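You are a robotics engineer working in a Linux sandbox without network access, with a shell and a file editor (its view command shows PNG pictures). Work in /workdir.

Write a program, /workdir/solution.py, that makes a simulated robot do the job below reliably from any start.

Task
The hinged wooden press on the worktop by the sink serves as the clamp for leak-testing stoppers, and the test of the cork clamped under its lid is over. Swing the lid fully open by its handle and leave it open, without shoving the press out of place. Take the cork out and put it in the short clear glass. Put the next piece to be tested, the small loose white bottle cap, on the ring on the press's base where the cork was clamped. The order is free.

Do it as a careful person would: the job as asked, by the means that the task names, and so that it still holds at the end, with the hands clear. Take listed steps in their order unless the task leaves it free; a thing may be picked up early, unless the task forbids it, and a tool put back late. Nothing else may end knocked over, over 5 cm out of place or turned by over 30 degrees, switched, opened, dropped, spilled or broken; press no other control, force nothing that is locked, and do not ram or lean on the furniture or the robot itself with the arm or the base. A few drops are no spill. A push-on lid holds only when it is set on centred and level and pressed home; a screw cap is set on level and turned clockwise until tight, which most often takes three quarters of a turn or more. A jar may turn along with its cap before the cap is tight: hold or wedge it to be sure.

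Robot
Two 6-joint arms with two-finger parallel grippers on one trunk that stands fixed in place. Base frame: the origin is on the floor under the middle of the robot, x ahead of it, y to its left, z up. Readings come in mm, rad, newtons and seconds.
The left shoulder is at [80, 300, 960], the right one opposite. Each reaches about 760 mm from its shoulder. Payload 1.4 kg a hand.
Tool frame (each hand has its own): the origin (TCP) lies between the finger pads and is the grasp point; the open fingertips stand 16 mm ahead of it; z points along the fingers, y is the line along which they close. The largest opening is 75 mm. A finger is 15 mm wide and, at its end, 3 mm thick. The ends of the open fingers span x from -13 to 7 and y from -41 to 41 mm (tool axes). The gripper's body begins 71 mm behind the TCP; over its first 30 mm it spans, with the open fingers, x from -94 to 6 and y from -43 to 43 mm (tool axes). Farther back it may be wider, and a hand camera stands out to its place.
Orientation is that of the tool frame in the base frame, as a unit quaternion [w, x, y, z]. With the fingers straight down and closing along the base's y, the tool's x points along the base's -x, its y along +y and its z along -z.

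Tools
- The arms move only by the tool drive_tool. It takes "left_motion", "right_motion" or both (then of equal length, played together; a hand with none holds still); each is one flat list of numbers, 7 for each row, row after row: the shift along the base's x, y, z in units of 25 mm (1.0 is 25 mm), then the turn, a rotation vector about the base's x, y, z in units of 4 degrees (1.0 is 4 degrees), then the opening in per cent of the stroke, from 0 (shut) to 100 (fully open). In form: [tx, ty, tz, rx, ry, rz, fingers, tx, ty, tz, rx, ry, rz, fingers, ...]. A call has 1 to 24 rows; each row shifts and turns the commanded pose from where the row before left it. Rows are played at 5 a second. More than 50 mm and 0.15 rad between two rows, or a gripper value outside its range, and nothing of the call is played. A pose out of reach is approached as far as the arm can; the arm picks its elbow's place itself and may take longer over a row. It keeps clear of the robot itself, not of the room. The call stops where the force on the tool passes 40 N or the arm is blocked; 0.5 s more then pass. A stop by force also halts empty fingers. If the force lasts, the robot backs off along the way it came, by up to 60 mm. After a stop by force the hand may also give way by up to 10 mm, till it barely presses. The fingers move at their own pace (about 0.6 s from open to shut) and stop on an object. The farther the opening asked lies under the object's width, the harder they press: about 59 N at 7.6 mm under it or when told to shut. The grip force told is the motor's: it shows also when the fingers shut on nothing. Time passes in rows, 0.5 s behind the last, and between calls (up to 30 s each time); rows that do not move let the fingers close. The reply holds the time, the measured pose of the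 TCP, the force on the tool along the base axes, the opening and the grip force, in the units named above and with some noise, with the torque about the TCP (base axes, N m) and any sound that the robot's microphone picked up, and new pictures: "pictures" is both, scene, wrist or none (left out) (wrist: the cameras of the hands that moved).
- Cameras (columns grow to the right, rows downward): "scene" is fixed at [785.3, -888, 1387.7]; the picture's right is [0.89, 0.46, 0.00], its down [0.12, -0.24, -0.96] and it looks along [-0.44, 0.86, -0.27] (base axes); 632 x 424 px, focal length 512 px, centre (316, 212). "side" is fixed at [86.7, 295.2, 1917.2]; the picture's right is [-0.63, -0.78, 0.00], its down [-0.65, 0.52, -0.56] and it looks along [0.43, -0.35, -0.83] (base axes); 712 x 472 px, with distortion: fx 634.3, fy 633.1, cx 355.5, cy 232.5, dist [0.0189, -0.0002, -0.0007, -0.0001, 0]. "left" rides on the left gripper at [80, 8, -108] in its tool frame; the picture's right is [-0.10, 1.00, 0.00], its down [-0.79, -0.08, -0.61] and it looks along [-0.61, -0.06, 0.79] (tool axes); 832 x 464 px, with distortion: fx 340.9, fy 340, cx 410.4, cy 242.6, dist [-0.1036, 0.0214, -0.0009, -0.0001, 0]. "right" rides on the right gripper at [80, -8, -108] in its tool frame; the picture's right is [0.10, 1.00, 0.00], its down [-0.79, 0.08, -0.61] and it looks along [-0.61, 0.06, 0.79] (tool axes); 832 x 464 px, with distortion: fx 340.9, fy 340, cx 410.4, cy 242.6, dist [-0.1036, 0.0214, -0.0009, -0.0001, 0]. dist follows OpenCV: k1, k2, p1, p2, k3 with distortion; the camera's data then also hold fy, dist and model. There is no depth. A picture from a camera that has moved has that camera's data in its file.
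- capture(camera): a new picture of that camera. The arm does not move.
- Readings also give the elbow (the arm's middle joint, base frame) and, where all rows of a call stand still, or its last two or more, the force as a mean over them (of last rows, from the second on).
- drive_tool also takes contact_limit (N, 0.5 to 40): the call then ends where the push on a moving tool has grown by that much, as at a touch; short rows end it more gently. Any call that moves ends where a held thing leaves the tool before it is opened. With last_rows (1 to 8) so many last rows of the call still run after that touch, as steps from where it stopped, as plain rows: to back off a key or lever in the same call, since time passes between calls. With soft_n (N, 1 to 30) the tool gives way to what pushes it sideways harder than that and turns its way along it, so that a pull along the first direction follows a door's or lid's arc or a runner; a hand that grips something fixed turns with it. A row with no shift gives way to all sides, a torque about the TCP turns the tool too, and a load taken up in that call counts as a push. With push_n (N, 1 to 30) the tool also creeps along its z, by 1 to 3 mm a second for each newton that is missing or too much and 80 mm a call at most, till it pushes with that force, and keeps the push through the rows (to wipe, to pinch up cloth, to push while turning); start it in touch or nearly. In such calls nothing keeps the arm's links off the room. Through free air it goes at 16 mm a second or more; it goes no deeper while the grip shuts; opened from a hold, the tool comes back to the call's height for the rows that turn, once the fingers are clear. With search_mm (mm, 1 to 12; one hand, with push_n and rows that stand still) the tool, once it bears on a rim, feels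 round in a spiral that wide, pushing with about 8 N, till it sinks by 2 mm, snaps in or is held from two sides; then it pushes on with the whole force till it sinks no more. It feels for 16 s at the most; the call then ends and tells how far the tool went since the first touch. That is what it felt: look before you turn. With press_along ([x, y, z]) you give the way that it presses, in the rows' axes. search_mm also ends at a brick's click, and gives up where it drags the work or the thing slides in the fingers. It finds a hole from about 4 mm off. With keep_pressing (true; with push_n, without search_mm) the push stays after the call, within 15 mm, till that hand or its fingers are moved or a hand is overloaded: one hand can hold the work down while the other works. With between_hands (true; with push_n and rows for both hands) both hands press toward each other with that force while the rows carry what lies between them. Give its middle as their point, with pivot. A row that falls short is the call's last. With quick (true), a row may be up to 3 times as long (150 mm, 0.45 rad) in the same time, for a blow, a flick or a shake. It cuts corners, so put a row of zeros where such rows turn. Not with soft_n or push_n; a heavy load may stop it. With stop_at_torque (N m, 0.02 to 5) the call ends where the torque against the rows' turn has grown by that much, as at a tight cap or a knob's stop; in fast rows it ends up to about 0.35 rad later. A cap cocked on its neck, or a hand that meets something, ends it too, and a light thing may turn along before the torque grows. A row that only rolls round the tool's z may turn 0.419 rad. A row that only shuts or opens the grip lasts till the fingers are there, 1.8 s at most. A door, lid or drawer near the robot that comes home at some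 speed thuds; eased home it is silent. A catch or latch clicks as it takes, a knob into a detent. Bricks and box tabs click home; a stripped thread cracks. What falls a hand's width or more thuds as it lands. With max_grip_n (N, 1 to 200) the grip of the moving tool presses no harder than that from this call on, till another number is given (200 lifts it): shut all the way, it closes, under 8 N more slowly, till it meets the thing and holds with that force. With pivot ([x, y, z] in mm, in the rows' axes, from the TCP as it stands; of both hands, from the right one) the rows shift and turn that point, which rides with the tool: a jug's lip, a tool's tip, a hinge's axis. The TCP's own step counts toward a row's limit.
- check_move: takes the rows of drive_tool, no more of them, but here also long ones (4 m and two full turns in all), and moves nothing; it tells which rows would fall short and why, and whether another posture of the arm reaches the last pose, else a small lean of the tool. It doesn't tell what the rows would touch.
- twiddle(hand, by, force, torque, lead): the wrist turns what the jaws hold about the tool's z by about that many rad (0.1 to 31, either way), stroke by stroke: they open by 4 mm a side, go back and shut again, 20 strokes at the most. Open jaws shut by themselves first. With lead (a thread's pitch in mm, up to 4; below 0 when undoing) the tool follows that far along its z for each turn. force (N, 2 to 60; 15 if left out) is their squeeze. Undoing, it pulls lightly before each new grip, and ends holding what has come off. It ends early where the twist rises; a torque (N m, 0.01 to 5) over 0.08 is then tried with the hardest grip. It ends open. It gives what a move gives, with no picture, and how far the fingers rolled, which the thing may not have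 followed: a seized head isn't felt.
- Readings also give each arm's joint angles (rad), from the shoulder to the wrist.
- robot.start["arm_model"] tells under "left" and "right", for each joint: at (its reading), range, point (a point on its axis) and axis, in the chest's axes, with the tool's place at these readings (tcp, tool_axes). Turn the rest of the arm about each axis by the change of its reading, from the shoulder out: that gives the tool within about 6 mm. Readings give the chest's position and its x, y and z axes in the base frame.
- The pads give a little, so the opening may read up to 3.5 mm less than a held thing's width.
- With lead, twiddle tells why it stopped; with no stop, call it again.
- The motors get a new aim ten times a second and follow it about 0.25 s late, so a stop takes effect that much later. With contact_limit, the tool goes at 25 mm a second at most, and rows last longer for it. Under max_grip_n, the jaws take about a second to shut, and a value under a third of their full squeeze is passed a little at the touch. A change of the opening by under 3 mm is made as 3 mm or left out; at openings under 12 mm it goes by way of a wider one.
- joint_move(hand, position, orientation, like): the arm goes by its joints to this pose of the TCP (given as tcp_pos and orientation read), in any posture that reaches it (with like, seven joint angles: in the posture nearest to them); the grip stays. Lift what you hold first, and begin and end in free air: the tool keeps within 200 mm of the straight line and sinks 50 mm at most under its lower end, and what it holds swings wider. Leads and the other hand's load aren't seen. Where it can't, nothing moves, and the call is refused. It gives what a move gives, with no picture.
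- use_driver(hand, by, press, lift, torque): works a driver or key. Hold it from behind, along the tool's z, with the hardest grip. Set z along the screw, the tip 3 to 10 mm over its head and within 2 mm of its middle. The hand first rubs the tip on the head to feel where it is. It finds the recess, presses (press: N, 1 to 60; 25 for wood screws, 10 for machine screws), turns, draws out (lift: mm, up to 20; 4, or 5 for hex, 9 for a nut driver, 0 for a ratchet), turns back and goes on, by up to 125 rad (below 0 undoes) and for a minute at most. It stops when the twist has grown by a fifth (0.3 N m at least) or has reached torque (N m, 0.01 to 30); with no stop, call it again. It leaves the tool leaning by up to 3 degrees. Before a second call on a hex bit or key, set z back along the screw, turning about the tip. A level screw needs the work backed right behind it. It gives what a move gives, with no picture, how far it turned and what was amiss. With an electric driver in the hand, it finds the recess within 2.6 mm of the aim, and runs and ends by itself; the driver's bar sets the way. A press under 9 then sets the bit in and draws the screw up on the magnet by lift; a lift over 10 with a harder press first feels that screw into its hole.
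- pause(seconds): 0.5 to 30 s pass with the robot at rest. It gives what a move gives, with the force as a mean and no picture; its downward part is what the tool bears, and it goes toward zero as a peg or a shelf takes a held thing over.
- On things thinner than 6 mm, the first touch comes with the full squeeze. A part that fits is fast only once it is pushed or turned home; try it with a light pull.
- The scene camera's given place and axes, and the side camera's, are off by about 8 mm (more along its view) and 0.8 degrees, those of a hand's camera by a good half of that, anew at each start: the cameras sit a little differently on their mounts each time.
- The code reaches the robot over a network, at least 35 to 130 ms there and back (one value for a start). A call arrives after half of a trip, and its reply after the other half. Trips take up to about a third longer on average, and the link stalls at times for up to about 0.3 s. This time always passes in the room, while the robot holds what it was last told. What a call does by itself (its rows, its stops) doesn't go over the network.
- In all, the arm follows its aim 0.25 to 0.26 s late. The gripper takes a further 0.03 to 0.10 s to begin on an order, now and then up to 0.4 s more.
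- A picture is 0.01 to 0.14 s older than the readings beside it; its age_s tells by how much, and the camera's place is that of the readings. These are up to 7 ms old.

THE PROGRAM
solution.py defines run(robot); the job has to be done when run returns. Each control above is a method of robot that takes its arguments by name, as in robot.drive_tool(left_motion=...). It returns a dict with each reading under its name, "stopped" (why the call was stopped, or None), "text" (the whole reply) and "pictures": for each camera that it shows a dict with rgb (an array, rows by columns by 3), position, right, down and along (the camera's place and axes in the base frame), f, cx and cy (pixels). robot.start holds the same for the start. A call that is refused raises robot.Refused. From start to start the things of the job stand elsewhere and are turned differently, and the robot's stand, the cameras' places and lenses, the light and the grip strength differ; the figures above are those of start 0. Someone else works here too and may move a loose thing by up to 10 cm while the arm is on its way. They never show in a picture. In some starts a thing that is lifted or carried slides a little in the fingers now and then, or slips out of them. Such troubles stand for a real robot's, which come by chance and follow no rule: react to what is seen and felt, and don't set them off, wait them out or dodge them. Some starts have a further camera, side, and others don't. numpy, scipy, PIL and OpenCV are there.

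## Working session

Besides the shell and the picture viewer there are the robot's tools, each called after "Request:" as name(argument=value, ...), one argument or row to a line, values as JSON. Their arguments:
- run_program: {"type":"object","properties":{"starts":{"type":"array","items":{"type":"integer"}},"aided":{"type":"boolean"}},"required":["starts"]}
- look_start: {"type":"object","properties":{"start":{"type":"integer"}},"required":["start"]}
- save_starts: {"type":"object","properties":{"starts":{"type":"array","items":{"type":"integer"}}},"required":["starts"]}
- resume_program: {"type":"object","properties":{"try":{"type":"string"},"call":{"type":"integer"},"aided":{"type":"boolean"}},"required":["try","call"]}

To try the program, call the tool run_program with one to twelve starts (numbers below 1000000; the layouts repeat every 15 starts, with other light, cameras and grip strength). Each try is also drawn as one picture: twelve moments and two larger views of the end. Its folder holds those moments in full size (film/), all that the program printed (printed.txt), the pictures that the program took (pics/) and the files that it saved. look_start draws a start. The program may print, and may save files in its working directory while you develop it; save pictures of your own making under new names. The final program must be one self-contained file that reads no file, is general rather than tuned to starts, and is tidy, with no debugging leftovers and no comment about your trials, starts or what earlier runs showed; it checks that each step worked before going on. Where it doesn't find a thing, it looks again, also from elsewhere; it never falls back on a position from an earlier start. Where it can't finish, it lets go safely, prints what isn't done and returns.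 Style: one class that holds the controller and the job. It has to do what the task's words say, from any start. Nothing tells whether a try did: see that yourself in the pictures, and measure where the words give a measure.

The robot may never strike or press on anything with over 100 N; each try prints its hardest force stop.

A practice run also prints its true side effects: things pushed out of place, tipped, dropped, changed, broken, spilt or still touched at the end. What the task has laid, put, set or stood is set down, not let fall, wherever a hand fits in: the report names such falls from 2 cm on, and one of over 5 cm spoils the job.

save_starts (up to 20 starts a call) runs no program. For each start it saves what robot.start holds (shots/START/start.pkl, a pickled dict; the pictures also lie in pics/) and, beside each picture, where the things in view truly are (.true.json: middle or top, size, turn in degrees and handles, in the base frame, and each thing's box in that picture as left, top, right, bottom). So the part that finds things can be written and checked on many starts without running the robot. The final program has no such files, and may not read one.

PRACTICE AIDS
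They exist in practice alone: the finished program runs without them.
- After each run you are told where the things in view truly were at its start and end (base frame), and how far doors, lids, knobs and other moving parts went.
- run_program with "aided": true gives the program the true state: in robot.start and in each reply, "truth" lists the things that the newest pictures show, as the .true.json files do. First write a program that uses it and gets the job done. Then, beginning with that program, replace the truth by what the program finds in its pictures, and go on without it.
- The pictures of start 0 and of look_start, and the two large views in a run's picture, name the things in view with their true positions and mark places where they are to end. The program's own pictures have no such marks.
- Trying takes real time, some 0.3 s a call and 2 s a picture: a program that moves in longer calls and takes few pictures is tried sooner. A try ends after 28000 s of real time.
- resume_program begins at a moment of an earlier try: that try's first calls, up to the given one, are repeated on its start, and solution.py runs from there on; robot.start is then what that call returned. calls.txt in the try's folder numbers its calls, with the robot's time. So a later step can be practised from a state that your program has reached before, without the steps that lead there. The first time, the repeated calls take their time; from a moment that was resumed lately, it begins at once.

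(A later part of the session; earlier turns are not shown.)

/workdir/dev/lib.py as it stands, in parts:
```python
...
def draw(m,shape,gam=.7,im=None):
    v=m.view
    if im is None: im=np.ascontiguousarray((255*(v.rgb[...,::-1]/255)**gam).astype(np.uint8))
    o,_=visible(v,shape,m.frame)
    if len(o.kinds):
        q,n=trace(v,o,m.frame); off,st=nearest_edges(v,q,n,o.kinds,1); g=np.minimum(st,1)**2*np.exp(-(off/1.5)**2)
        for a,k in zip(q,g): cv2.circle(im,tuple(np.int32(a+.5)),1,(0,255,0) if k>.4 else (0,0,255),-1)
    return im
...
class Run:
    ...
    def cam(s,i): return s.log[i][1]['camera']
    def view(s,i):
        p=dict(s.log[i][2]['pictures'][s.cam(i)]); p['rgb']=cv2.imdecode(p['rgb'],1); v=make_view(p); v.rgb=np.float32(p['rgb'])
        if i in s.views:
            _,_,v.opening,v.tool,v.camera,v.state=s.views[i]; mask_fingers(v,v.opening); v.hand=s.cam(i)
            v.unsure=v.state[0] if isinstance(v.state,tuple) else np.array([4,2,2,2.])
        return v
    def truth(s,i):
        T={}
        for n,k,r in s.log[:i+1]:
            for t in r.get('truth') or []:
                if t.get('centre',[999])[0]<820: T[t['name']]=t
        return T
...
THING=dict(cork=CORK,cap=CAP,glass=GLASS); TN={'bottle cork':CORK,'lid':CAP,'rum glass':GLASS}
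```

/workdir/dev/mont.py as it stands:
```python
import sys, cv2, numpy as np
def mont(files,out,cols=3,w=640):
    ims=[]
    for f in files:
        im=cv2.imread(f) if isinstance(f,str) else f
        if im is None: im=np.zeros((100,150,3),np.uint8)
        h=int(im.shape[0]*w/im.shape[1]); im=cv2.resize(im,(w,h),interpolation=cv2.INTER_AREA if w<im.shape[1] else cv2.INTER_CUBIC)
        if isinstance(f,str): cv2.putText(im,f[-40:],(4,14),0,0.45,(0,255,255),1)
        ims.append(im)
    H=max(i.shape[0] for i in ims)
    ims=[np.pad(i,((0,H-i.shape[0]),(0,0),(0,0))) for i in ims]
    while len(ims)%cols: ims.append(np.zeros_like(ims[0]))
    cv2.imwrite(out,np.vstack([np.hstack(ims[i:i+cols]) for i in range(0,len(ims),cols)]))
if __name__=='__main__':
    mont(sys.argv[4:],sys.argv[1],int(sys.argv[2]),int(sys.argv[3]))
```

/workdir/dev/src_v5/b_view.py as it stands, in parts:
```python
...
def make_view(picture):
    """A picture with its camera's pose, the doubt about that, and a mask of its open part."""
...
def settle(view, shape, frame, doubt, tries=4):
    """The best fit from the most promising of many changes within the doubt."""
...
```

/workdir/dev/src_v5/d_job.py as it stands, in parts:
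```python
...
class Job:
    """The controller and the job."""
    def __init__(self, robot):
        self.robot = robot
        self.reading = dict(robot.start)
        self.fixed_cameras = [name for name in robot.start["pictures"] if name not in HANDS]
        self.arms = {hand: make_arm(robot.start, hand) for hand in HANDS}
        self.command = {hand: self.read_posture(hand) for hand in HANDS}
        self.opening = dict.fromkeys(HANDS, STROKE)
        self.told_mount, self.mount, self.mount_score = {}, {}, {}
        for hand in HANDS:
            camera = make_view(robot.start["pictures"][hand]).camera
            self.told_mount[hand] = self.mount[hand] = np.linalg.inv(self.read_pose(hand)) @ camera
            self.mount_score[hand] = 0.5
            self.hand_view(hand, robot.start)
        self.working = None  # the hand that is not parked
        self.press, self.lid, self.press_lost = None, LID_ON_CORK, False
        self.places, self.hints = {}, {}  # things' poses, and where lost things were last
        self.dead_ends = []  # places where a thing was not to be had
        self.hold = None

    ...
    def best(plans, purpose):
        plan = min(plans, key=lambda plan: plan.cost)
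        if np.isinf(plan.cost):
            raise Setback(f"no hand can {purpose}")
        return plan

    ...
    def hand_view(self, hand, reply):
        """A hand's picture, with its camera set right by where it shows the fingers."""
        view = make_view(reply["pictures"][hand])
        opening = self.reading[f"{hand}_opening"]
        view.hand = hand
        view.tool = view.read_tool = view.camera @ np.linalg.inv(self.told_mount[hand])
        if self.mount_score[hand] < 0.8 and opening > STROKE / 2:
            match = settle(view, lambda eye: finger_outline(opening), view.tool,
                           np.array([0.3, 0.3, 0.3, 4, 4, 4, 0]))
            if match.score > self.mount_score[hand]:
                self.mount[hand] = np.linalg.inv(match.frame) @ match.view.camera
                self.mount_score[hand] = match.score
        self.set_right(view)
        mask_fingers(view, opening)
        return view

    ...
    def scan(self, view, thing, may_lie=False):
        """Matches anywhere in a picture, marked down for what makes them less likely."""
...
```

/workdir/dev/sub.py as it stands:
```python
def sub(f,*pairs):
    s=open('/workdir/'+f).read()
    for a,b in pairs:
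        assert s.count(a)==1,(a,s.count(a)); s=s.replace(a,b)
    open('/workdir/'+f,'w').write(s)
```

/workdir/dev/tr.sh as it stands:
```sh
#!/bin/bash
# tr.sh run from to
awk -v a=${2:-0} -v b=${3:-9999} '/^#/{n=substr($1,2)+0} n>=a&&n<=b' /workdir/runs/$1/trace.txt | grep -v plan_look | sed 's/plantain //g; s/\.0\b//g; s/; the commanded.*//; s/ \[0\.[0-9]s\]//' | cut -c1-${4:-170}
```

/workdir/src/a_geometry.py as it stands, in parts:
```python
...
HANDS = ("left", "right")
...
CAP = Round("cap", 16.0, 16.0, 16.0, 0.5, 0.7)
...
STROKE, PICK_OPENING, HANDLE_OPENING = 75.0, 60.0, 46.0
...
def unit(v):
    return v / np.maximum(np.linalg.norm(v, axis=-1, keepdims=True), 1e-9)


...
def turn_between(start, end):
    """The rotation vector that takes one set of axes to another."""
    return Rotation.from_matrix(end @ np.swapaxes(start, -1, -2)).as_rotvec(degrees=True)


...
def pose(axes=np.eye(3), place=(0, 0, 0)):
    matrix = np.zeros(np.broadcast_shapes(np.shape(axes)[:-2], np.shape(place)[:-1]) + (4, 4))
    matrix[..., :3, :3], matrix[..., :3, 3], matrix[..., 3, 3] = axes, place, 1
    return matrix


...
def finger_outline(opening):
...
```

```bash
cd /workdir/dev; ./tr.sh 023_start208 0 40 200; python3 - <<'E'
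from lib import *
r=Run('023_start208')
start=r.log[0][2]
ims=[]
for hand in HANDS:
  p=dict(start['pictures'][hand]); p['rgb']=cv2.imdecode(p['rgb'],1)
  v=make_view(p); v.rgb=np.float32(p['rgb'])
  w,*q=start[hand+'_orientation']; tool=pose(Rotation.from_quat([*q,w]).as_matrix(),start[hand+'_tcp_pos'])
  told=np.linalg.inv(tool)@v.camera
  def cal(v,op,tag):
    v.tool=v.camera@np.linalg.inv(told)
    m=settle(v,lambda e:finger_outline(op),v.tool,np.array([.3,.3,.3,4,4,4,0]))
    mount=np.linalg.inv(m.frame)@m.view.camera
    print(hand,tag,op,round(m.score,2),mount[:3,3]-told[:3,3],turn_between(told[:3,:3],mount[:3,:3]))
    return m
  m=cal(v,start[hand+'_opening'],'start'); ims.append(draw(m,lambda e:finger_outline(start[hand+'_opening']),.5))
  n=0
  for i in r.caps[:25]:
    if r.cam(i)==hand:
      p=dict(r.log[i][2]['pictures'][hand]); p['rgb']=cv2.imdecode(p['rgb'],1); v=make_view(p); v.rgb=np.float32(p['rgb'])
      op=r.views[i][2]
      if op>37:
        m=cal(v,op,i)
        if n<4 and hand=='left': ims.append(draw(m,lambda e:finger_outline(op),.5)); n+=1
mont(ims[:6],'m1.png',2,832)
E
```

```text
#1 t2.9 left rows 9 pos [305.4, 256.4, 1104.7] F [2.5, 0.4, 3.3] open 75 0.1  
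#2 t5.5 right rows 10 pos [306.2, -256.3, 1105.2] F [2.6, -1.1, 2.1] open 75 0.1  
#3 capture scene {'press lid': ([591, 6, 994], 14.5), 'bottle cork': ([597, 10, 963], 0), 'rum glass': ([386, 262, 958], 0), 'lid': ([520, -250, 928], 0), 'press': ([562, -11, 948], 0)}
#4 capture side 
    spot_press press #3 score 0.73 seen 1.00 at [646.7  68.6 919.6] up 1 yaw -148.7
    spot_press press #4 score 0.76 seen 1.00 at [668.6  64.5 921.4] up 1 yaw -150.2
#5 capture left 
    sight_press press #5 score 0.68 seen 0.94 at [665.5  63.4 918.6] up 1 yaw -149.5 lid 14.5 offs [-0.9 -0.6  0.7 -2.3  0.6  0.7]
    scan False glass #5 score 0.88 seen 1.00 at [365.6 270.4 956.4] up 1 yaw 175.4 [0.88, 0.52, 0.44]
    sight glass #5 score 0.88 seen 1.00 at [365.6 270.4 956.4] up 1 yaw 175.4
    scan False cap none []
    sight cap none
#6 capture right 
    sight_press press #6 score 0.64 seen 0.76 at [675.9  57.4 923.1] up 1 yaw -149.5 lid 14.5 offs [ 0.7 -0.2  1.1 -1.9 -0.4 -0.6]
    scan False cap #6 score 0.72 seen 1.00 at [ 515.5 -237.9  924.1] up 1 yaw -173.7 [0.72, 0.67]
    sight cap #6 score 0.72 seen 1.00 at [ 515.5 -237.9  924.1] up 1 yaw -173.7
    plan_swing left cost 0.58 goal [-65.    2.5 236.9] lean 96 head 123
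    plan_swing right cost inf goal [-63.4  -3.  236.4] lean 85 head -89
#7 t18.4 left rows 13 pos [438.6, 143.8, 1054.1] F [-1.9, 1.6, 0.5] open 46 0  
#8 t21.6 left rows 13 pos [457.3, 16.8, 1028.9] F [0.7, 0.1, 2.2] open 46 0.1  
#9 capture left 
    sight_press press #9 score 0.69 seen 0.43 at [677.8  78.8 919.3] up 1 yaw -149.5 lid 14.5 offs [-0.4 -0.9  0.7 -2.1  0.8  1.2]
    plan_swing left cost 0.93 goal [-68.8   2.4 251.9] lean 104 head 126
#10 t25.4 left rows 11 pos [459.1, -3.4, 1032.4] F [-2.7, 3.8, -1.1] open 46 0.1   err [ 0.3 -0.1 -0.6]
#11 capture left 
    sight_press press #11 score 0.60 seen 0.46 at [653.7  68.8 924.3] up 1 yaw -149.6 lid 14.5 offs [-0.2 -0.2  0.6 -2.8  0.9  1.4]
#12 t27.6 left rows 3 pos [480.1, -20.3, 1024.3] F [-4.6, 3.4, -0.6] open 46 0   err [-0.2  1.1 -2.5]
#13 capture left 
    sight_press press #13 score 0.60 seen 0.44 at [659.3  67.9 923. ] up 1 yaw -149.5 lid 14.5 offs [-0.   0.3  0.4 -3.2  1.   1.5]
#14 t29.7 left rows 3 pos [499.1, -35.4, 1018.8] F [-4.1, 3, -1.3] open 46 0   err [-1.1 -0.5 -1.2] err [-1.1 -0.5 -1.2]
#15 t32.5 left rows 1 pos [501.8, -36, 1024] F [-4.9, 4.7, -0.4] open 22 4.2  
#16 t33.3 left rows 1 pos [502.1, -35.7, 1024.1] F [-2.6, 2.1, 0] open 22 4.4  
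#17 t36.1 left rows 16 pos [552, -5.4, 1109.9] F [-0.4, -0.3, -0.7] open 18 4.3 stopped in row 10 (left hand): the held thing left the tool
#19 t42.9 left rows 23 pos [747.3, 107, 1152] F [-9.2, 1.7, -4.1] open 27.8 6.2  
#20 t44.4 left rows 1 pos [747, 106.6, 1151.7] F [-4.2, 1.3, -2.4] open 69.8 0  
#21 t47.4 left rows 12 pos [696.2, 130.5, 1138.5] F [6.8, -2.6, 0.8] open 69.8 0   err [ 2.5  0.4 -1.1]
#22 t51.6 left rows 17 pos [498.7, 86.2, 1079.8] F [-6.8, 3.6, -5.3] open 74.8 0.1  
#23 capture left {'press lid': ([720, 81, 1050], 112), 'bottle cork': ([597, 9, 963], 0)}
    sight_press press #23 score 0.73 seen 0.72 at [650.3  56.1 918.8] up 1 yaw -149.4 lid 112 offs [ 0.2  0.1  0.5 -3.1  1.2  1.6] [1.2s]
#24 t56.2 left rows 12 pos [287.7, 276.6, 1104.5] F [3.3, -0.7, 3.5] open 74.8 0.1  
#25 capture left 
    sight_press press #25 score 0.75 seen 0.55 at [661.1  64.4 920.5] up 1 yaw -149.4 lid 112 offs [ 0.3  0.   0.6 -3.1  1.4  1.6]
    sight glass #25 score 0.88 seen 1.00 at [363.  271.3 957.7] up 1 yaw 175.4
    plan_into_glass left cost 3.88 goal [363.  271.3 978.2] lean 21 head -5
    plan_pick left cost 0.21 goal [570.3  24.4 979.9] lean 46 head -28
    plan_into_glass right cost inf goal [356.3 265.3 990.2] lean 17 head 42 [1.5s]
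    plan_pick right cost 0.42 goal [570.3  14.2 979.6] lean 48 head 32
#26 t63.8 left rows 15 pos [539.8, 50, 1025.8] F [-4.8, 4, -2.6] open 59.8 0.1  
#27 capture left 
    sight_press press #27 score 0.68 seen 0.66 at [652.9  67.7 917.5] up 1 yaw -149.4 lid 112 offs [ 0.3 -0.3  0.8 -2.9  1.4  1.6]
    sight cork #27 score 0.92 seen 1.00 at [579.8  18.7 961.2] up 1 yaw 0
#28 t66.1 left rows 3 pos [550.7, 42.9, 1002.8] F [-3.8, 3.2, -0.5] open 59.8 0.1   err [ 0.1  2.  -2.2]
#29 capture left 
    sight_press press #29 score 0.67 seen 0.67 at [658.5  64.9 918.4] up 1 yaw -149.3 lid 112 offs [ 0.4 -0.4  0.9 -2.8  1.4  1.6]
    sight cork #29 score 0.94 seen 1.00 at [579.9  19.8 961.8] up 1 yaw 0.2
#30 t68.5 left rows 3 pos [568.2, 32, 986.7] F [-9, 5.2, -3.1] open 59.8 0.1   err [0.1 0.6 0.5]
#31 capture left 
    sight cork #31 score 0.90 seen 1.00 at [579.5  20.  961.7] up 1 yaw 0.1
#32 t69.8 left rows 2 pos [578.6, 25.9, 973.5] F [-5, 2.2, -1.1] open 59.8 0.1   err [-0.5  0.2  0.1]
#33 capture left 
    sight cork #33 score 0.86 seen 1.00 at [579.5  21.1 962.5] up 1 yaw 0.2 err [-0.5 -0.8 -0.7]
#34 t74.3 left rows 1 pos [580.3, 25.3, 975.4] F [-4.3, 2.7, -1.2] open 0 0.1  
#35 t75.4 left rows 1 pos [580.3, 25.1, 975.4] F [-4.1, 2.3, -1.2] open 60 0  
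#36 t77.4 left rows 7 pos [536.2, 49.9, 1020.4] F [6.2, -2.1, 1.3] open 60 0.1   err [ 0.7  1.1 -3.5]
#37 t80.9 left rows 14 pos [282.2, 276.1, 1105.4] F [1.1, -0.2, 1.5] open 75 0.1  
#38 capture left {'bottle cork': ([601, 4, 963], 0)}
    sight_press press #38 score 0.75 seen 0.54 at [661.9  64.9 919.5] up 1 yaw -149.3 lid 112 offs [ 0.4 -0.4  0.8 -2.8  1.4  1.6]
    sight glass #38 score 0.89 seen 1.00 at [363.9 272.8 957.8] up 1 yaw 175.4
    cork_in_glass False
#39 t85 left rows 13 pos [495.8, 72, 1047.8] F [1.6, -0.3, 1.5] open 75 0  
#40 capture left 
    sight_press press #40 score 0.73 seen 0.74 at [655.2  69.  920.7] up 1 yaw -149.4 lid 112 offs [ 0.4 -0.3  0.8 -2.8  1.4  1.6]
    scan True cork #40 score 0.83 seen 1.00 at [585.4  13.1 962. ] up 1 yaw 153.2 [0.83, 0.83, 0.82, 0.77] [14.1s]
    plan_into_glass left cost 3.90 goal [363.9 272.8 978.3] lean 21 head -5
    plan_pick left cost 0.24 goal [576.6  17.9 980. ] lean 46 head -29
    plan_into_glass right cost inf goal [357.2 266.8 990.3] lean 17 head 42 [1.6s]
    plan_pick right cost 0.46 goal [576.6   7.9 979.7] lean 48 head 31
left start 75.0 0.39 [-3.9  3.3 -0.1] [-0.1 -0.   0.1]
left 5 75.0 0.36 [-11.7  -0.1   5.7] [-0.  0.  0.]
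left 9 46.0 0.3 [-6.  -1.4 -1. ] [ 0.1 -0.  -0. ]
left 11 46.0 0.43 [-3.4  1.5 -1.3] [-0.1 -0.1  0.1]
left 13 46.0 0.41 [-9.7 -0.8  4.7] [-0.   0.1 -0.1]
left 23 74.8 0.44 [-4.5  2.9  1. ] [-0.1 -0.1  0.1]
left 25 74.8 0.38 [-3.7  3.4 -0.1] [-0.1 -0.   0.1]
left 27 59.8 0.43 [-1.   4.  -4.9] [-0.1 -0.   0.1]
left 29 59.8 0.46 [-2.3  3.3 -2.8] [-0.1 -0.   0.1]
left 31 59.8 0.43 [-3.6  2.5 -0.6] [-0.1 -0.1  0.1]
left 33 59.8 0.43 [-4.5  2.1  0.9] [-0.1 -0.   0.1]
left 38 75.0 0.37 [-3.7  3.4 -0.3] [-0.1 -0.1  0.1]
left 40 75.0 0.46 [-6.4  1.7  4.2] [-0.1 -0.   0.1]
left 42 60.0 0.46 [-2.9  3.  -1.6] [-0.1 -0.   0.1]
left 44 60.0 0.46 [-3.7  2.6 -0.3] [-0.1 -0.   0.1]
left 46 60.0 0.41 [-3.7  2.6 -0.3] [-0.1 -0.   0.1]
left 50 60.0 0.41 [-4.8  2.   1.4] [-0.1 -0.   0.1]
left 55 75.0 0.4 [-3.7  3.4 -0.2] [-0.1 -0.1  0.1]
left 57 75.0 0.42 [-5.3  2.4  2.4] [-0.1 -0.   0.1]
left 59 60.0 0.44 [-2.7  3.  -2.2] [-0. -0.  0.]
left 61 60.0 0.44 [-4.6  2.   1. ] [-0.   0.   0.1]
left 63 60.0 0.43 [-4.5  2.2  0.8] [-0.1  0.   0.1]
left 65 60.0 0.41 [-3.7  2.6 -0.5] [-0.1 -0.   0.1]
right start 75.0 0.93 [-0.7  4.5  7.6] [-0.4  0.   0.1]
right 6 75.0 0.68 [-0.7  4.5  7.8] [-0.3  0.   0.1]
```

View /workdir/dev/m1.png

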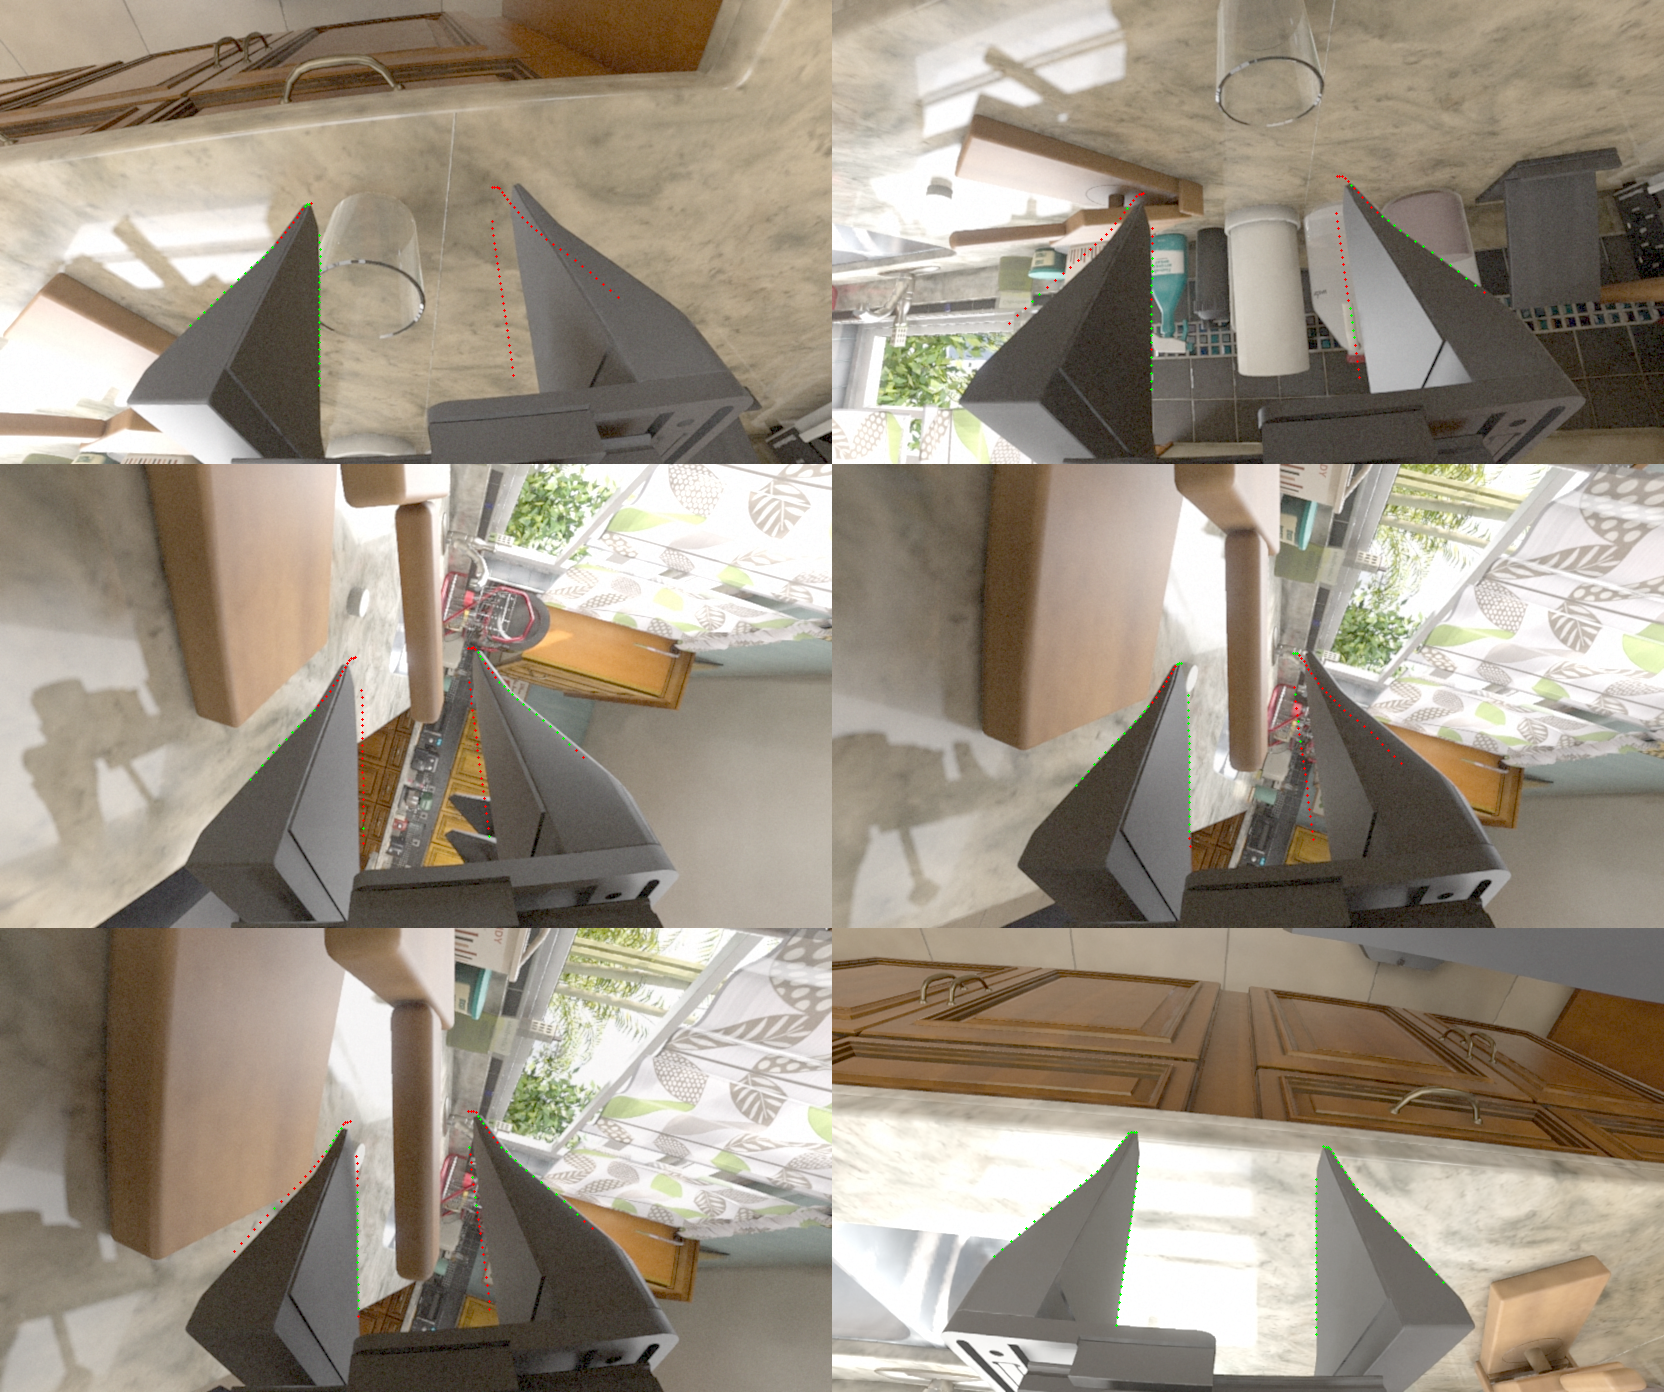

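```bash
cd /workdir/dev; ls ../shots | wc -l; ls ../shots | tr '\n' ' '; nproc; cat > t31.py <<'E'
from lib import *
import multiprocessing as mp, os
from PIL import Image
def load(d,h):
    j=json.load(open(f'{d}/000_{h}.json')); j['rgb']=np.array(Image.open(f'{d}/000_{h}.png').convert('RGB')); return j
if __name__=='__main__':
    print(json.load(open('../runs/022_start208/pics/000_left.json')))
E
python3 t31.py
```

```text
20
0 1 10 11 12 13 14 15 16 17 18 19 2 3 4 5 6 7 8 9 2
{'position': [225.8, 307.1, 1140.7], 'right': [0.1088, 0.994, -0.0088], 'down': [0.7865, -0.0806, 0.6123], 'along': [0.6079, -0.0735, -0.7906], 'f': 340.9, 'cx': 410.4, 'cy': 242.6, 'fy': 340.0, 'dist': [-0.1036, 0.0214, -0.0009, -0.0001, 0], 'model': 'radial', 'age_s': 0.027}
```

```bash
cd /workdir/dev; cat > t31.py <<'E'
from lib import *
import multiprocessing as mp, os
from PIL import Image
def load(d,h):
    j=json.load(open(f'{d}/000_{h}.json')); j['rgb']=np.array(Image.open(f'{d}/000_{h}.png').convert('RGB')); return j
def told_of(n,h):
    s=pickle.load(open(f'../shots/{n}/start.pkl','rb')); w,*q=s[h+'_orientation']
    return np.linalg.inv(pose(Rotation.from_quat([*q,w]).as_matrix(),s[h+'_tcp_pos']))@make_view(s['pictures'][h]).camera
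TOLD={h:told_of(0,h) for h in HANDS}
def starts():
    D={}
    for d in sorted(glob.glob('../runs/*/pics')):
        if os.path.exists(d+'/000_left.png') and 'start' in d: 
            try: D[int(d.split('start')[1].split('/')[0])]=d
            except ValueError: pass
    for d in glob.glob('../shots/*/pics'): D[int(d.split('/')[2])]=d
    return D
def one(a):
    n,d,h=a; v=make_view(load(d,h)); told=TOLD[h]; v.tool=v.camera@np.linalg.inv(told); out=[]
    for s in (4,9):
        m=settle(v,lambda e:finger_outline(75),v.tool,np.array([.3,.3,.3,s,s,s,0]),4 if s==4 else 12)
        mount=np.linalg.inv(m.frame)@m.view.camera
        out.append(np.r_[m.score,(mount[:3,3]-told[:3,3])@told[:3,:3]])
    return n,h,np.array(out)
if __name__=='__main__':
    print(np.array([told_of(n,'left')[:3,3] for n in range(6)]))
    D=starts(); print(len(D))
    with mp.Pool(2) as p: R=p.map(one,[(n,d,h) for n,d in sorted(D.items()) for h in HANDS])
    pickle.dump(R,open('t31.pkl','wb'))
    for n,h,o in R:
        if o[0,0]<.75 or abs(o[0,0]-o[1,0])>.05: print(n,h,np.round(o[:,0],2)*100,o[0,1:],o[1,1:])
    B=np.array([o[np.argmax(o[:,0])] for n,h,o in R]); B=B[B[:,0]>.7]; print(len(B),B[:,1:].mean(0),B[:,1:].std(0),B[:,1:].min(0),B[:,1:].max(0))
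E
export OMP_NUM_THREADS=1; time python3 t31.py
```

```text
[[  80.     8.1 -107.6]
 [  79.7    7.3 -107.6]
 [  79.7    8.  -107.6]
 [  80.3    7.7 -107.6]
 [  79.6    8.5 -107.5]
 [  80.1    7.3 -107.6]]
100
2 left [75. 75.] [-0.3 -0.4  4.4] [-0.3 -0.4  4.6]
70 left [74. 74.] [2.4 0.5 1.6] [2.4 0.4 1.6]
202 left [73. 74.] [ 2.1  1.7 -9.6] [  2.1   2.  -10.2]
208 left [39. 87.] [3.7 3.5 1.6] [-1.3  2.2 18.7]
210 left [75. 75.] [ 7.5 -0.7  5.7] [ 7.5 -0.7  5.9]
200 [-0.1  0.4  1.1] [2.8 2.9 5.8] [ -7.7  -6.3 -10.6] [ 8.2  6.2 18.7]
real	1m0.293s
user	1m54.443s
sys	0m3.267s
```

```bash
cd /workdir/dev; cat > t32.py <<'E'
from t31 import *
R={(n,h):o[np.argmax(o[:,0])] for n,h,o in pickle.load(open('t31.pkl','rb'))}
def one(a):
    n,d,h=a; v=make_view(load(d,h)); best=R[n,h]; rng=np.random.default_rng(n*2+(h=='left'))
    true=TOLD[h]@pose(place=best[1:]); out=[]
    e=unit(rng.normal(size=3))*(3,3,6)*rng.uniform(3,4.5)
    told=true@pose(place=-e)
    for s,t in (((4,4,4),4),((4,4,9),4),((4,4,9),8),((5,5,11),8),((6,6,12),12)):
        v.camera,v.tool=pose(),np.linalg.inv(told); t0=time.process_time()
        m=settle(v,lambda e:finger_outline(75),v.tool,np.array([.3,.3,.3,*s,0]),t)
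        mount=np.linalg.inv(m.frame)@m.view.camera
        out.append((m.score,np.linalg.norm(np.linalg.inv(mount)[:3,3]-np.linalg.inv(true)[:3,3]),time.process_time()-t0))
    return np.array(out)
if __name__=='__main__':
    D=starts()
    with mp.Pool(2) as p: O=np.array(p.map(one,[(n,d,h) for n,d in sorted(D.items())[::2] for h in HANDS]))
    print('fail',(O[:,:,1]>3).sum(0),'of',len(O),'time',O[:,:,2].mean(0)*10)
    print('fail scores',[np.round(np.sort(O[O[:,k,1]>3,k,0])[::-1][:6],2)*100 for k in range(O.shape[1])])
    print('err',[np.round(np.percentile(O[O[:,k,1]<3,k,1],(50,95)),2) for k in range(O.shape[1])])
E
export OMP_NUM_THREADS=1; time python3 t32.py
```

```text
fail [12  0  0  0  0] of 100 time [1.5 1.5 2.6 2.7 3.8]
fail scores [array([52., 47., 47., 46., 46., 46.]), array([], dtype=float64), array([], dtype=float64), array([], dtype=float64), array([], dtype=float64)]
err [array([0.4, 0.8]), array([0.3, 0.6]), array([0.3, 0.6]), array([0.3, 0.6]), array([0.3, 0.6])]
real	1m6.095s
user	2m2.977s
sys	0m3.011s
```

```bash
cd /workdir; python3 - <<'E'
import sys; sys.path.insert(0,'dev')
from sub import sub
sub('src/d_job.py',
("""        view.hand = hand
        view.tool = view.read_tool = view.camera @ np.linalg.inv(self.told_mount[hand])
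        if self.mount_score[hand] < 0.8 and opening > STROKE / 2:
            match = settle(view, lambda eye: finger_outline(opening), view.tool,
                           np.array([0.3, 0.3, 0.3, 4, 4, 4, 0]))
""","""        told_tool = np.linalg.inv(self.told_mount[hand])
        view.hand, view.read_tool = hand, view.camera @ told_tool
        if self.mount_score[hand] < 0.8 and opening > STROKE / 2:
            # Fit in the camera's own axes, as its place is least sure along its view.
            view.camera, view.tool = pose(), told_tool
            match = settle(view, lambda eye: finger_outline(opening), told_tool,
                           np.array([0.3, 0.3, 0.3, 5, 5, 11, 0]), 8)
"""),
("self.mount_score[hand] = 0.5","self.mount_score[hand] = 0.6"))
E
for s in 203 204; do echo == $s; awk '{printf "%s:%s%s ", $1,$2,substr($4,1,1)}' runs/022_start$s/calls.txt; echo; ls runs/022_start$s/pics | grep png | tr '\n' ' '; echo; done
```

```text
== 203
1:2.7d 2:5.3d 3:5.4c 4:5.5c 5:10.8c 6:12.6c 7:16.1d 8:16.2c 9:22.5d 10:26.1d 11:26.2c 12:29.4d 13:29.5c 14:31.6d 15:31.6c 16:33.6d 17:35.9d 18:36.7d 19:40.3d 20:43.9d 21:44.9d 22:47.5d 23:51.2d 24:51.3c 25:56.8d 26:56.9c 27:63.7d 28:63.8c 29:65.9d 30:66.0c 31:68.1d 32:68.2c 33:69.3d 34:69.3c 35:72.8d 36:73.6d 37:75.6d 38:80.5d 39:80.5c 40:81.7d 41:81.8c 42:83.4d 43:83.4c 44:84.6d 45:85.4d 46:86.7d 47:87.9d 48:90.1d 49:91.9d 50:92.0c 51:94.0d 52:94.0c 53:109.3d 54:111.2d 55:111.2c 56:129.3d 57:129.4c 58:145.1d 59:145.2c 60:161.4d 61:163.7d 62:163.8c 63:180.9d 64:183.1d 65:183.1c 66:199.4d 67:202.1d 68:202.2c 69:219.2d 70:221.9d 71:222.0c 72:238.7d 73:238.8c 74:253.6d 75:253.7c 76:270.3d 77:273.4d 78:273.5c 79:285.0d 80:288.1d 81:288.2c 82:300.5d 83:300.6c 84:302.8d 85:302.9c 86:304.9d 87:305.0c 88:306.1d 89:306.1c 90:309.0d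 91:309.8d 92:311.8d 93:316.2d 94:316.2c 95:318.0d 96:318.1c 97:319.8d 98:319.8c 99:321.4d 100:322.2d 101:323.2d 102:325.4d 103:327.0d 104:327.1c 105:330.7d 
000_left.png 000_right.png 000_scene.png 000_side.png 004_scene.png 005_side.png 006_left.png 008_right.png 011_left.png 015_left.png 018_left.png 020_left.png 032_left.png 035_left.png 038_left.png 040_left.png 042_left.png 045_left.png 051_left.png 054_left.png 056_left.png 064_left.png 067_left.png 071_right.png 074_right.png 077_right.png 081_left.png 085_right.png 089_left.png 093_right.png 096_right.png 099_right.png 103_left.png 107_right.png 110_right.png 112_right.png 114_right.png 116_right.png 121_right.png 124_right.png 126_right.png 132_right.png 
== 204
1:2.9d 2:5.7d 3:5.8c 4:5.9c 5:11.4c 6:13.4c 7:19.1d 8:22.6d 9:22.7c 10:24.9d 11:25.0c 12:26.9d 13:27.0c 14:29.0d 15:31.4d 16:32.3d 17:36.1d 18:39.9d 19:40.9d 20:43.7d 21:47.5d 22:47.6c 23:51.9d 24:52.0c 25:59.2d 26:59.3c 27:61.0d 28:61.1c 29:62.9d 30:63.0c 31:64.1d 32:64.2c 33:65.1d 34:66.0d 35:66.8d 36:70.4d 37:71.2d 38:73.2d 39:78.2d 40:78.3c 41:79.5d 42:79.7c 43:81.2d 44:81.3c 45:82.6d 46:83.4d 47:84.7d 48:86.2d 49:87.1d 50:88.4d 51:90.4d 52:92.2d 53:92.3c 54:94.6d 55:94.7c 56:110.2d 57:111.9d 58:112.0c 59:130.4d 60:130.6c 61:145.8d 62:145.9c 63:161.6d 64:163.7d 65:163.8c 66:180.7d 67:183.0d 68:183.1c 69:198.7d 70:198.8c 71:201.0d 72:201.1c 73:203.2d 74:203.3c 75:204.4d 76:204.5c 77:207.4d 78:208.3d 79:210.6d 80:216.1d 81:216.2c 82:217.8d 83:217.9c 84:220.1d 85:220.2c 86:222.6d 87:224.0d 88:224.8d 89:225.8d 90:227.7d 91:229.4d 92:229.5c 93:233.2d 
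000_left.png 000_right.png 000_scene.png 000_side.png 004_scene.png 005_side.png 006_left.png 008_right.png 012_left.png 015_left.png 017_left.png 029_left.png 031_left.png 034_left.png 036_left.png 038_left.png 040_left.png 051_left.png 053_left.png 055_left.png 066_left.png 069_left.png 073_right.png 076_right.png 079_right.png 083_left.png 087_right.png 090_right.png 092_right.png 094_right.png 096_right.png 102_right.png 104_right.png 106_right.png 114_right.png 
```

```bash
cd /workdir/dev; python3 - <<'E'
import cv2, numpy as np
L=[('203',n) for n in ['008_right','054_left','056_left','071_right','074_right','107_right']]+[('204',n) for n in ['008_right','069_left','073_right','076_right','087_right','090_right']]
ims=[cv2.putText(cv2.resize(cv2.imread(f'../runs/022_start{s}/pics/{n}.png'),(624,348),interpolation=cv2.INTER_AREA),s+' '+n,(5,340),0,0.7,(0,255,255),2) for s,n in L]
m=np.vstack([np.hstack(ims[i:i+3]) for i in range(0,12,3)])
cv2.imwrite('m1.png',m)
E
./tr.sh 023_start203 0 8; ./tr.sh 023_start204 0 7
```

```text
#1 t2.7 left rows 8 pos [304.5, 256.7, 1105.1] F [2, 1.9, -0.2] open 75 0  
#2 t5.3 right rows 10 pos [305.6, -257.8, 1105] F [1.3, -1.5, 0.9] open 75 0  
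#3 capture scene {'press lid': ([591, 6, 994], 14.5), 'bottle cork': ([597, 10, 963], 0), 'rum glass': ([441, 268, 958], 0), 'lid': ([520, -250, 928], 0), 'press': ([562,
#4 capture side 
    spot_press press #3 score 0.77 seen 1.00 at [676.3  68.3 914.2] up 1 yaw -150
    spot_press press #4 score 0.70 seen 1.00 at [676.8  54.8 920. ] up 1 yaw -149.7
#5 capture left 
    sight_press press #5 score 0.64 seen 0.69 at [684.2  48.5 935.7] up 1 yaw -149.9 lid 14.5 offs [ 0.6  1.7  0.8  2.7  1.4 -1.8]
    scan False glass #5 score 0.75 seen 1.00 at [435.4 276.  957.3] up 1 yaw 174.5 [0.75, 0.57, 0.56, 0.44]
    sight glass #5 score 0.75 seen 1.00 at [435.4 276.  957.3] up 1 yaw 174.5
    scan False cap none []
    sight cap none
#6 capture right 
    sight_press press #6 score 0.58 seen 0.80 at [676.2  54.2 915.2] up 1 yaw -149.8 lid 14.5 offs [-0.5 -0.6 -0.1 -1.2  0.2  0.5]
    scan False cap #6 score 0.72 seen 1.00 at [ 524.7 -244.7  927.3] up 1 yaw -175.7 [0.72, 0.72, 0.64, 0.6]
    sight cap #6 score 0.72 seen 1.00 at [ 524.7 -244.7  927.3] up 1 yaw -175.7
    plan_swing left cost 0.73 goal [-65.    2.5 236.9] lean 96 head 123
    plan_swing right cost inf goal [-63.4  -3.  236.4] lean 85 head -89
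#7 t18.3 left rows 13 pos [454.4, 141.8, 1100] F [0.5, 0.4, 4.8] open 46 0.1  
#8 t21.4 left rows 13 pos [468.6, 10.8, 1067.8] F [0.6, -0.6, 3.6] open 46 0  
#1 t2.9 left rows 9 pos [305.3, 256.5, 1105.7] F [3.5, -2.1, 4.8] open 75 0.1  
#2 t5.5 right rows 10 pos [305.2, -256.4, 1104.7] F [2.8, -1.4, 2.8] open 75 0  
#3 capture scene {'press lid': ([591, 6, 994], 14.5), 'bottle cork': ([597, 10, 963], 0), 'rum glass': ([364, 222, 958], 0), 'lid': ([520, -250, 928], 0), 'press': ([562,
#4 capture side 
    spot_press press #3 score 0.80 seen 1.00 at [663.6  58.2 922.7] up 1 yaw -149.9
    spot_press press #4 score 0.78 seen 1.00 at [665.   73.7 925.8] up 1 yaw -150
#5 capture left 
    sight_press press #5 score 0.67 seen 0.89 at [679.   53.9 920.1] up 1 yaw -150 lid 14.5 offs [-1.7  0.3 -0.4  1.1  0.1  2. ]
    scan False glass #5 score 0.80 seen 1.00 at [353.1 231.2 957.1] up 1 yaw 161.4 [0.8, 0.53, 0.49, 0.48]
    sight glass #5 score 0.80 seen 1.00 at [353.1 231.2 957.1] up 1 yaw 161.4
    scan False cap none []
    sight cap none
#6 capture right 
    sight_press press #6 score 0.71 seen 0.41 at [672.7  59.4 932.9] up 1 yaw -149.8 lid 14.5 offs [ 1.   1.1  1.2  0.9 -0.7 -0.8]
    scan False cap #6 score 0.70 seen 1.00 at [ 502.  -239.2  927.3] up 1 yaw -172.6 [0.7]
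    sight cap #6 score 0.70 seen 1.00 at [ 502.  -239.2  927.3] up 1 yaw -172.6
    plan_swing left cost 0.70 goal [-65.    2.5 236.9] lean 96 head 123
    plan_swing right cost inf goal [-63.4  -3.  236.4] lean 85 head -89
#7 t18.4 left rows 14 pos [445.4, 142.2, 1057.4] F [-0.9, 1, 0.7] open 46 0  
```

View /workdir/dev/m1.png

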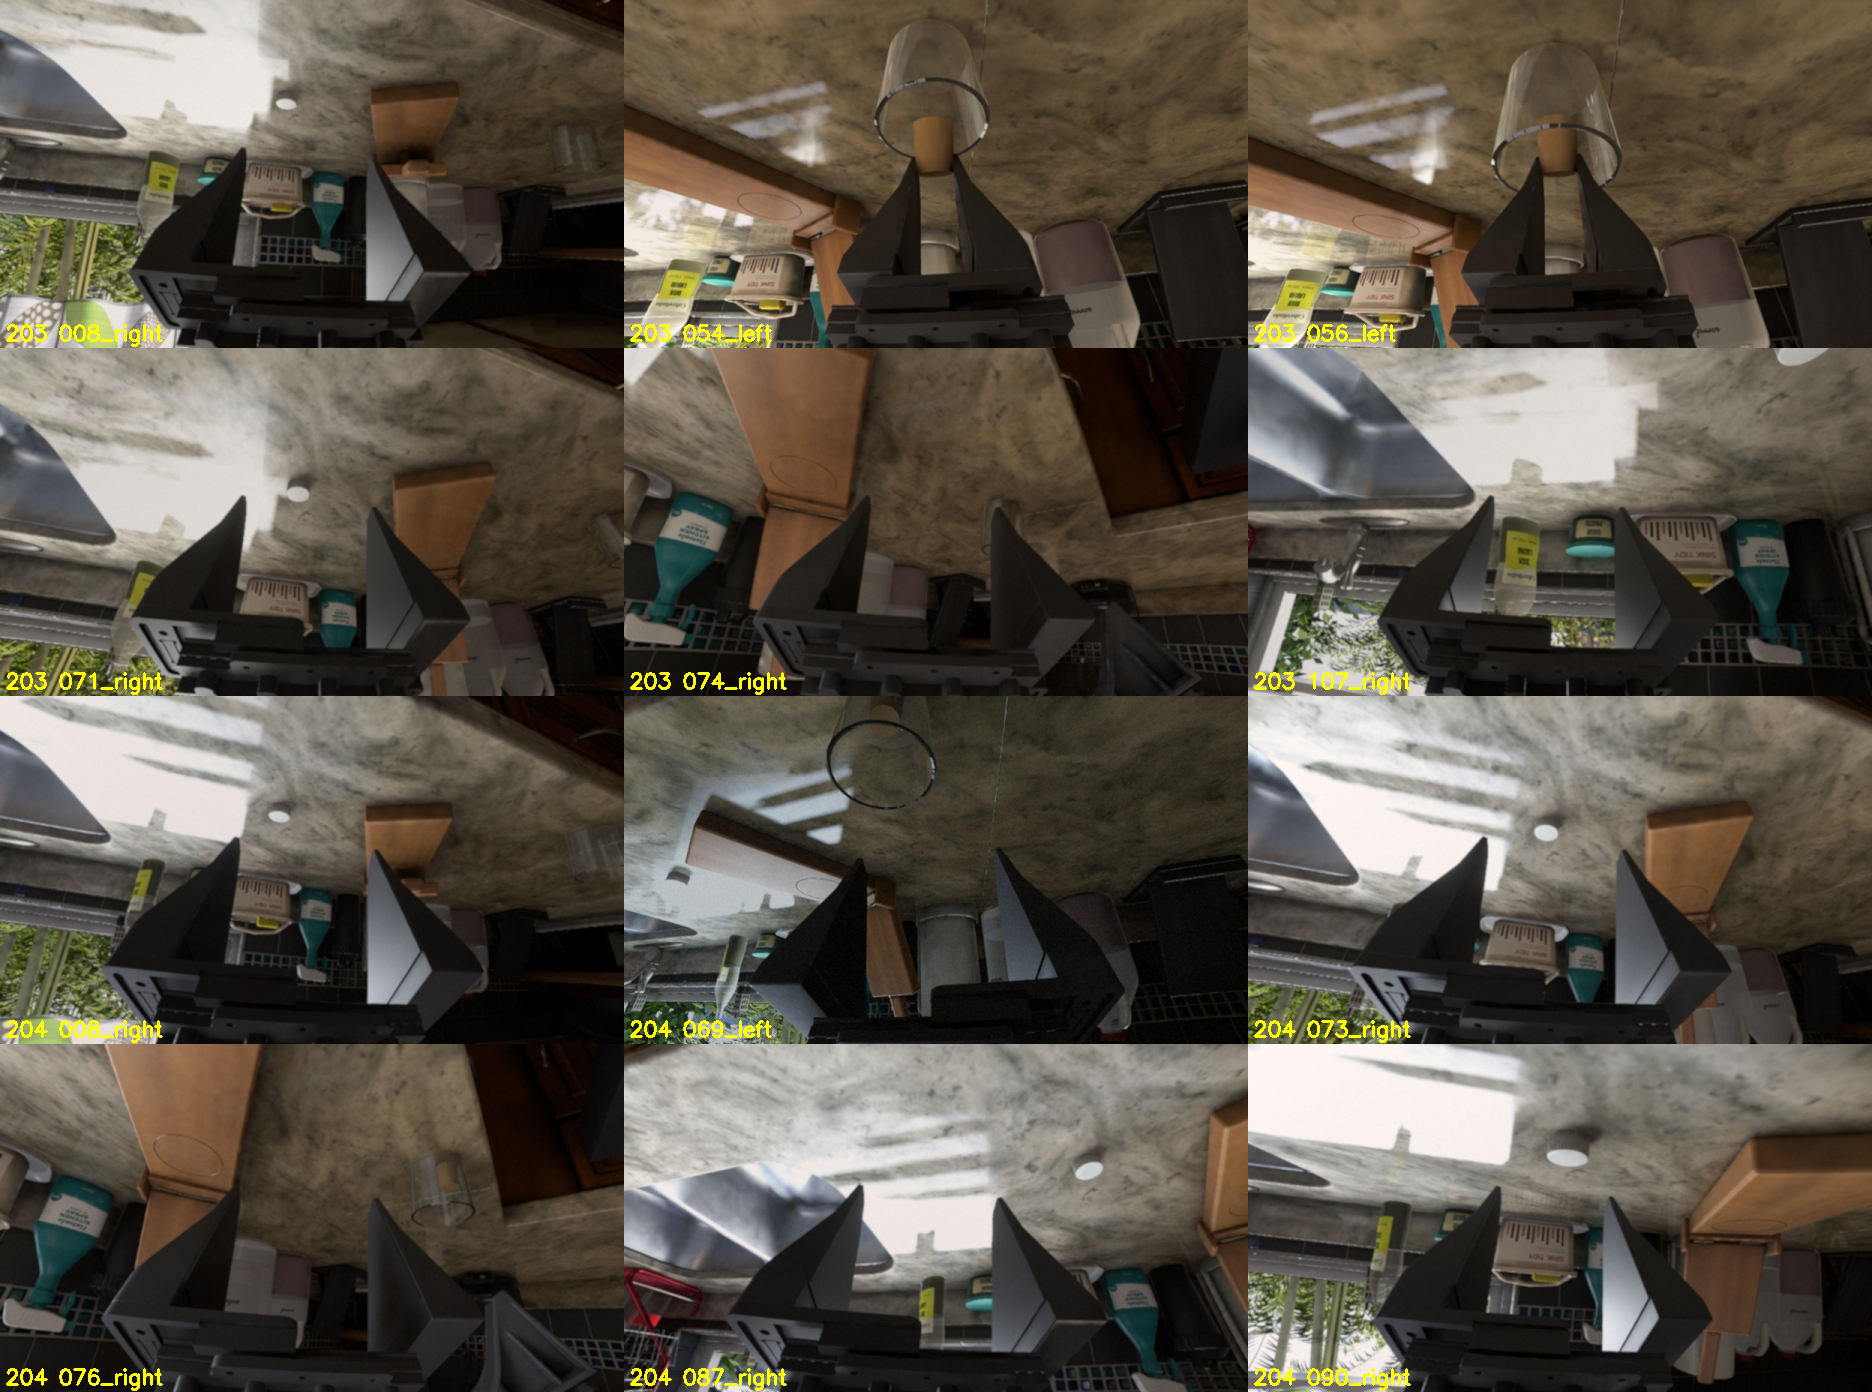

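```bash
cd /workdir/dev; cat t29.py | head -50; ls -d ../runs/0{15,16,17,18,19,20,21,23}* | wc -l
```

```text
from lib import *
import re
def br(view, points, pct):
    worktop = grid(*np.linspace(*WORK_AREA, 40).T, [WORKTOP])
    redness = view.coarse[..., 1]
    usual = sample(redness, project(view, worktop[shows(view, worktop)]))
    usual = np.percentile(usual if len(usual) > 30 else redness, pct)
    return sample(np.clip((redness - usual) / 0.12, 0, 1) * view.free, project(view, points))
rows=[]
for d in sorted(sum([glob.glob(f'/workdir/runs/{a}*') for a in sys.argv[1:]],[])):
    name=d.split('/')[-1]; R=Run(name); G=list({e[0]:e for e in R.ev if e[1]=='glass' and e[5]>.55}.values())
    tr=open(d+'/trace.txt').read(); yes=[int(x) for x in re.findall(r'sight glass #(\d+).*\n\s+cork_in_glass True',tr)]
    for i,kind,extra,f,c,sc in G:
        v=R.view(i)
        if v.state[4] or v.opening<70 or np.linalg.norm(f[:3,3]-eye_of(v))>340 or (yes and i>yes[0]): continue
        v.camera=c
        floor = grid(*[np.arange(-24, 25, 2)] * 2, [GLASS_FLOOR + 11 - GLASS.height / 2]); floor = floor[np.linalg.norm(floor[:, :2], axis=1) < 24]+f[:3,3]
        rows.append((i in yes,[np.mean(br(v,floor,p)>t) for p,t in ((50,.5),(25,.5),(25,.7),(25,.85))],name,i))
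for y in (False,True):
    r=[x for x in rows if x[0]==y]; a=np.array([x[1] for x in r]); print(y,len(r)); print(np.percentile(a,(0,5,50,95,100),axis=0).T*100)
    print([(x[2],x[3]) for x in sorted(r,key=lambda x:x[1][2]*(1 if y else -1))[:3]])
61
```

```bash
cd /workdir/dev; cat > t33.py <<'E'
from lib import *
import multiprocessing as mp
def one(d):
    name=d.split('/')[-1]
    try: R=Run(name)
    except Exception: return []
    out=[]; rng=np.random.default_rng(1)
    caps=[i for i in R.caps if i in R.views]
    for i in caps[:2]+list(rng.choice(caps[2:],3,replace=False)):
        v=R.view(i); T=R.truth(i)
        if 'lid' not in T or v.state[1] is None or v.state[4]: continue
        j=Job.__new__(Job); j.press,j.lid=v.state[1],v.state[2]; j.places={THING[k]:f for k,f in v.state[3].items()}; j.dead_ends=[]
        off=j.press[:3,3]-np.array(T['plantain press']['centre'])+(562-677,-11-56,28)
        true=np.array(T['lid']['centre'])+off*(1,1,0)
        for m in j.scan(v,CAP):
            out.append((name,i,m.score,np.linalg.norm(m.frame[:3,3]-true),m.frame[:3,3],i in caps[:2]))
    return out
if __name__=='__main__':
    D=sorted(sum([glob.glob(f'/workdir/runs/0{a}*') for a in (15,16,17,18,19,20,21,23)],[]))
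    with mp.Pool(2) as p: O=sum(p.map(one,D,1),[])
    pickle.dump(O,open('t33.pkl','wb'))
    best={}
    for o in O:
        k=(o[0],o[1],o[3]<30)
        if k not in best or o[2]>best[k][2]: best[k]=o
    print('true survey',np.sort([o[2]*100 for k,o in best.items() if k[2] and o[5]]).astype(int))
    print('true other',np.sort([o[2]*100 for k,o in best.items() if k[2] and not o[5]]).astype(int))
    for o in sorted([o for k,o in best.items() if not k[2]],key=lambda o:-o[2])[:15]: print(o[0],o[1],round(o[2],2),int(o[3]),o[4],o[5])
E
export OMP_NUM_THREADS=1; time python3 t33.py
```

```text
true survey [68 69 69 69 69 70 71 71 72 72 72 73 73 73 73 73 74 74 75 75 75 76 76 76 76 76 77 77 77 77 77 77 77 77 78 78 78 78 78 79 79 79 79 79 79 79 79 80 80 80 81 81 81 81 81 81
 81 82 82 83 83]
true other [50 56 59 60 61 63 64 64 66 66 67 68 68 69 69 70 70 71 74 74 75 75 75 76 76 76 76 77 77 77 77 77 77 77 77 78 78 78 78 79 79 79 79 79 80 80 80 80 80 81 81 82 82 82 82 82
 82 83 83 84 84 85 85 85 85 85 86 86 87 88 88 88 88 89 90 90 93 93]
015_start31 43 0.61 34 [ 486.7 -303.1  923.8] False
023_start203 34 0.57 183 [ 659.  -124.3  932.4] False
015_start31 47 0.54 45 [ 468.1 -226.2  933.3] False
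015_start35 5 0.54 398 [615.4 143.3 929.3] True
017_start48 43 0.51 33 [ 520.8 -225.8  933.5] False
real	1m25.356s
user	2m39.670s
sys	0m4.719s
```

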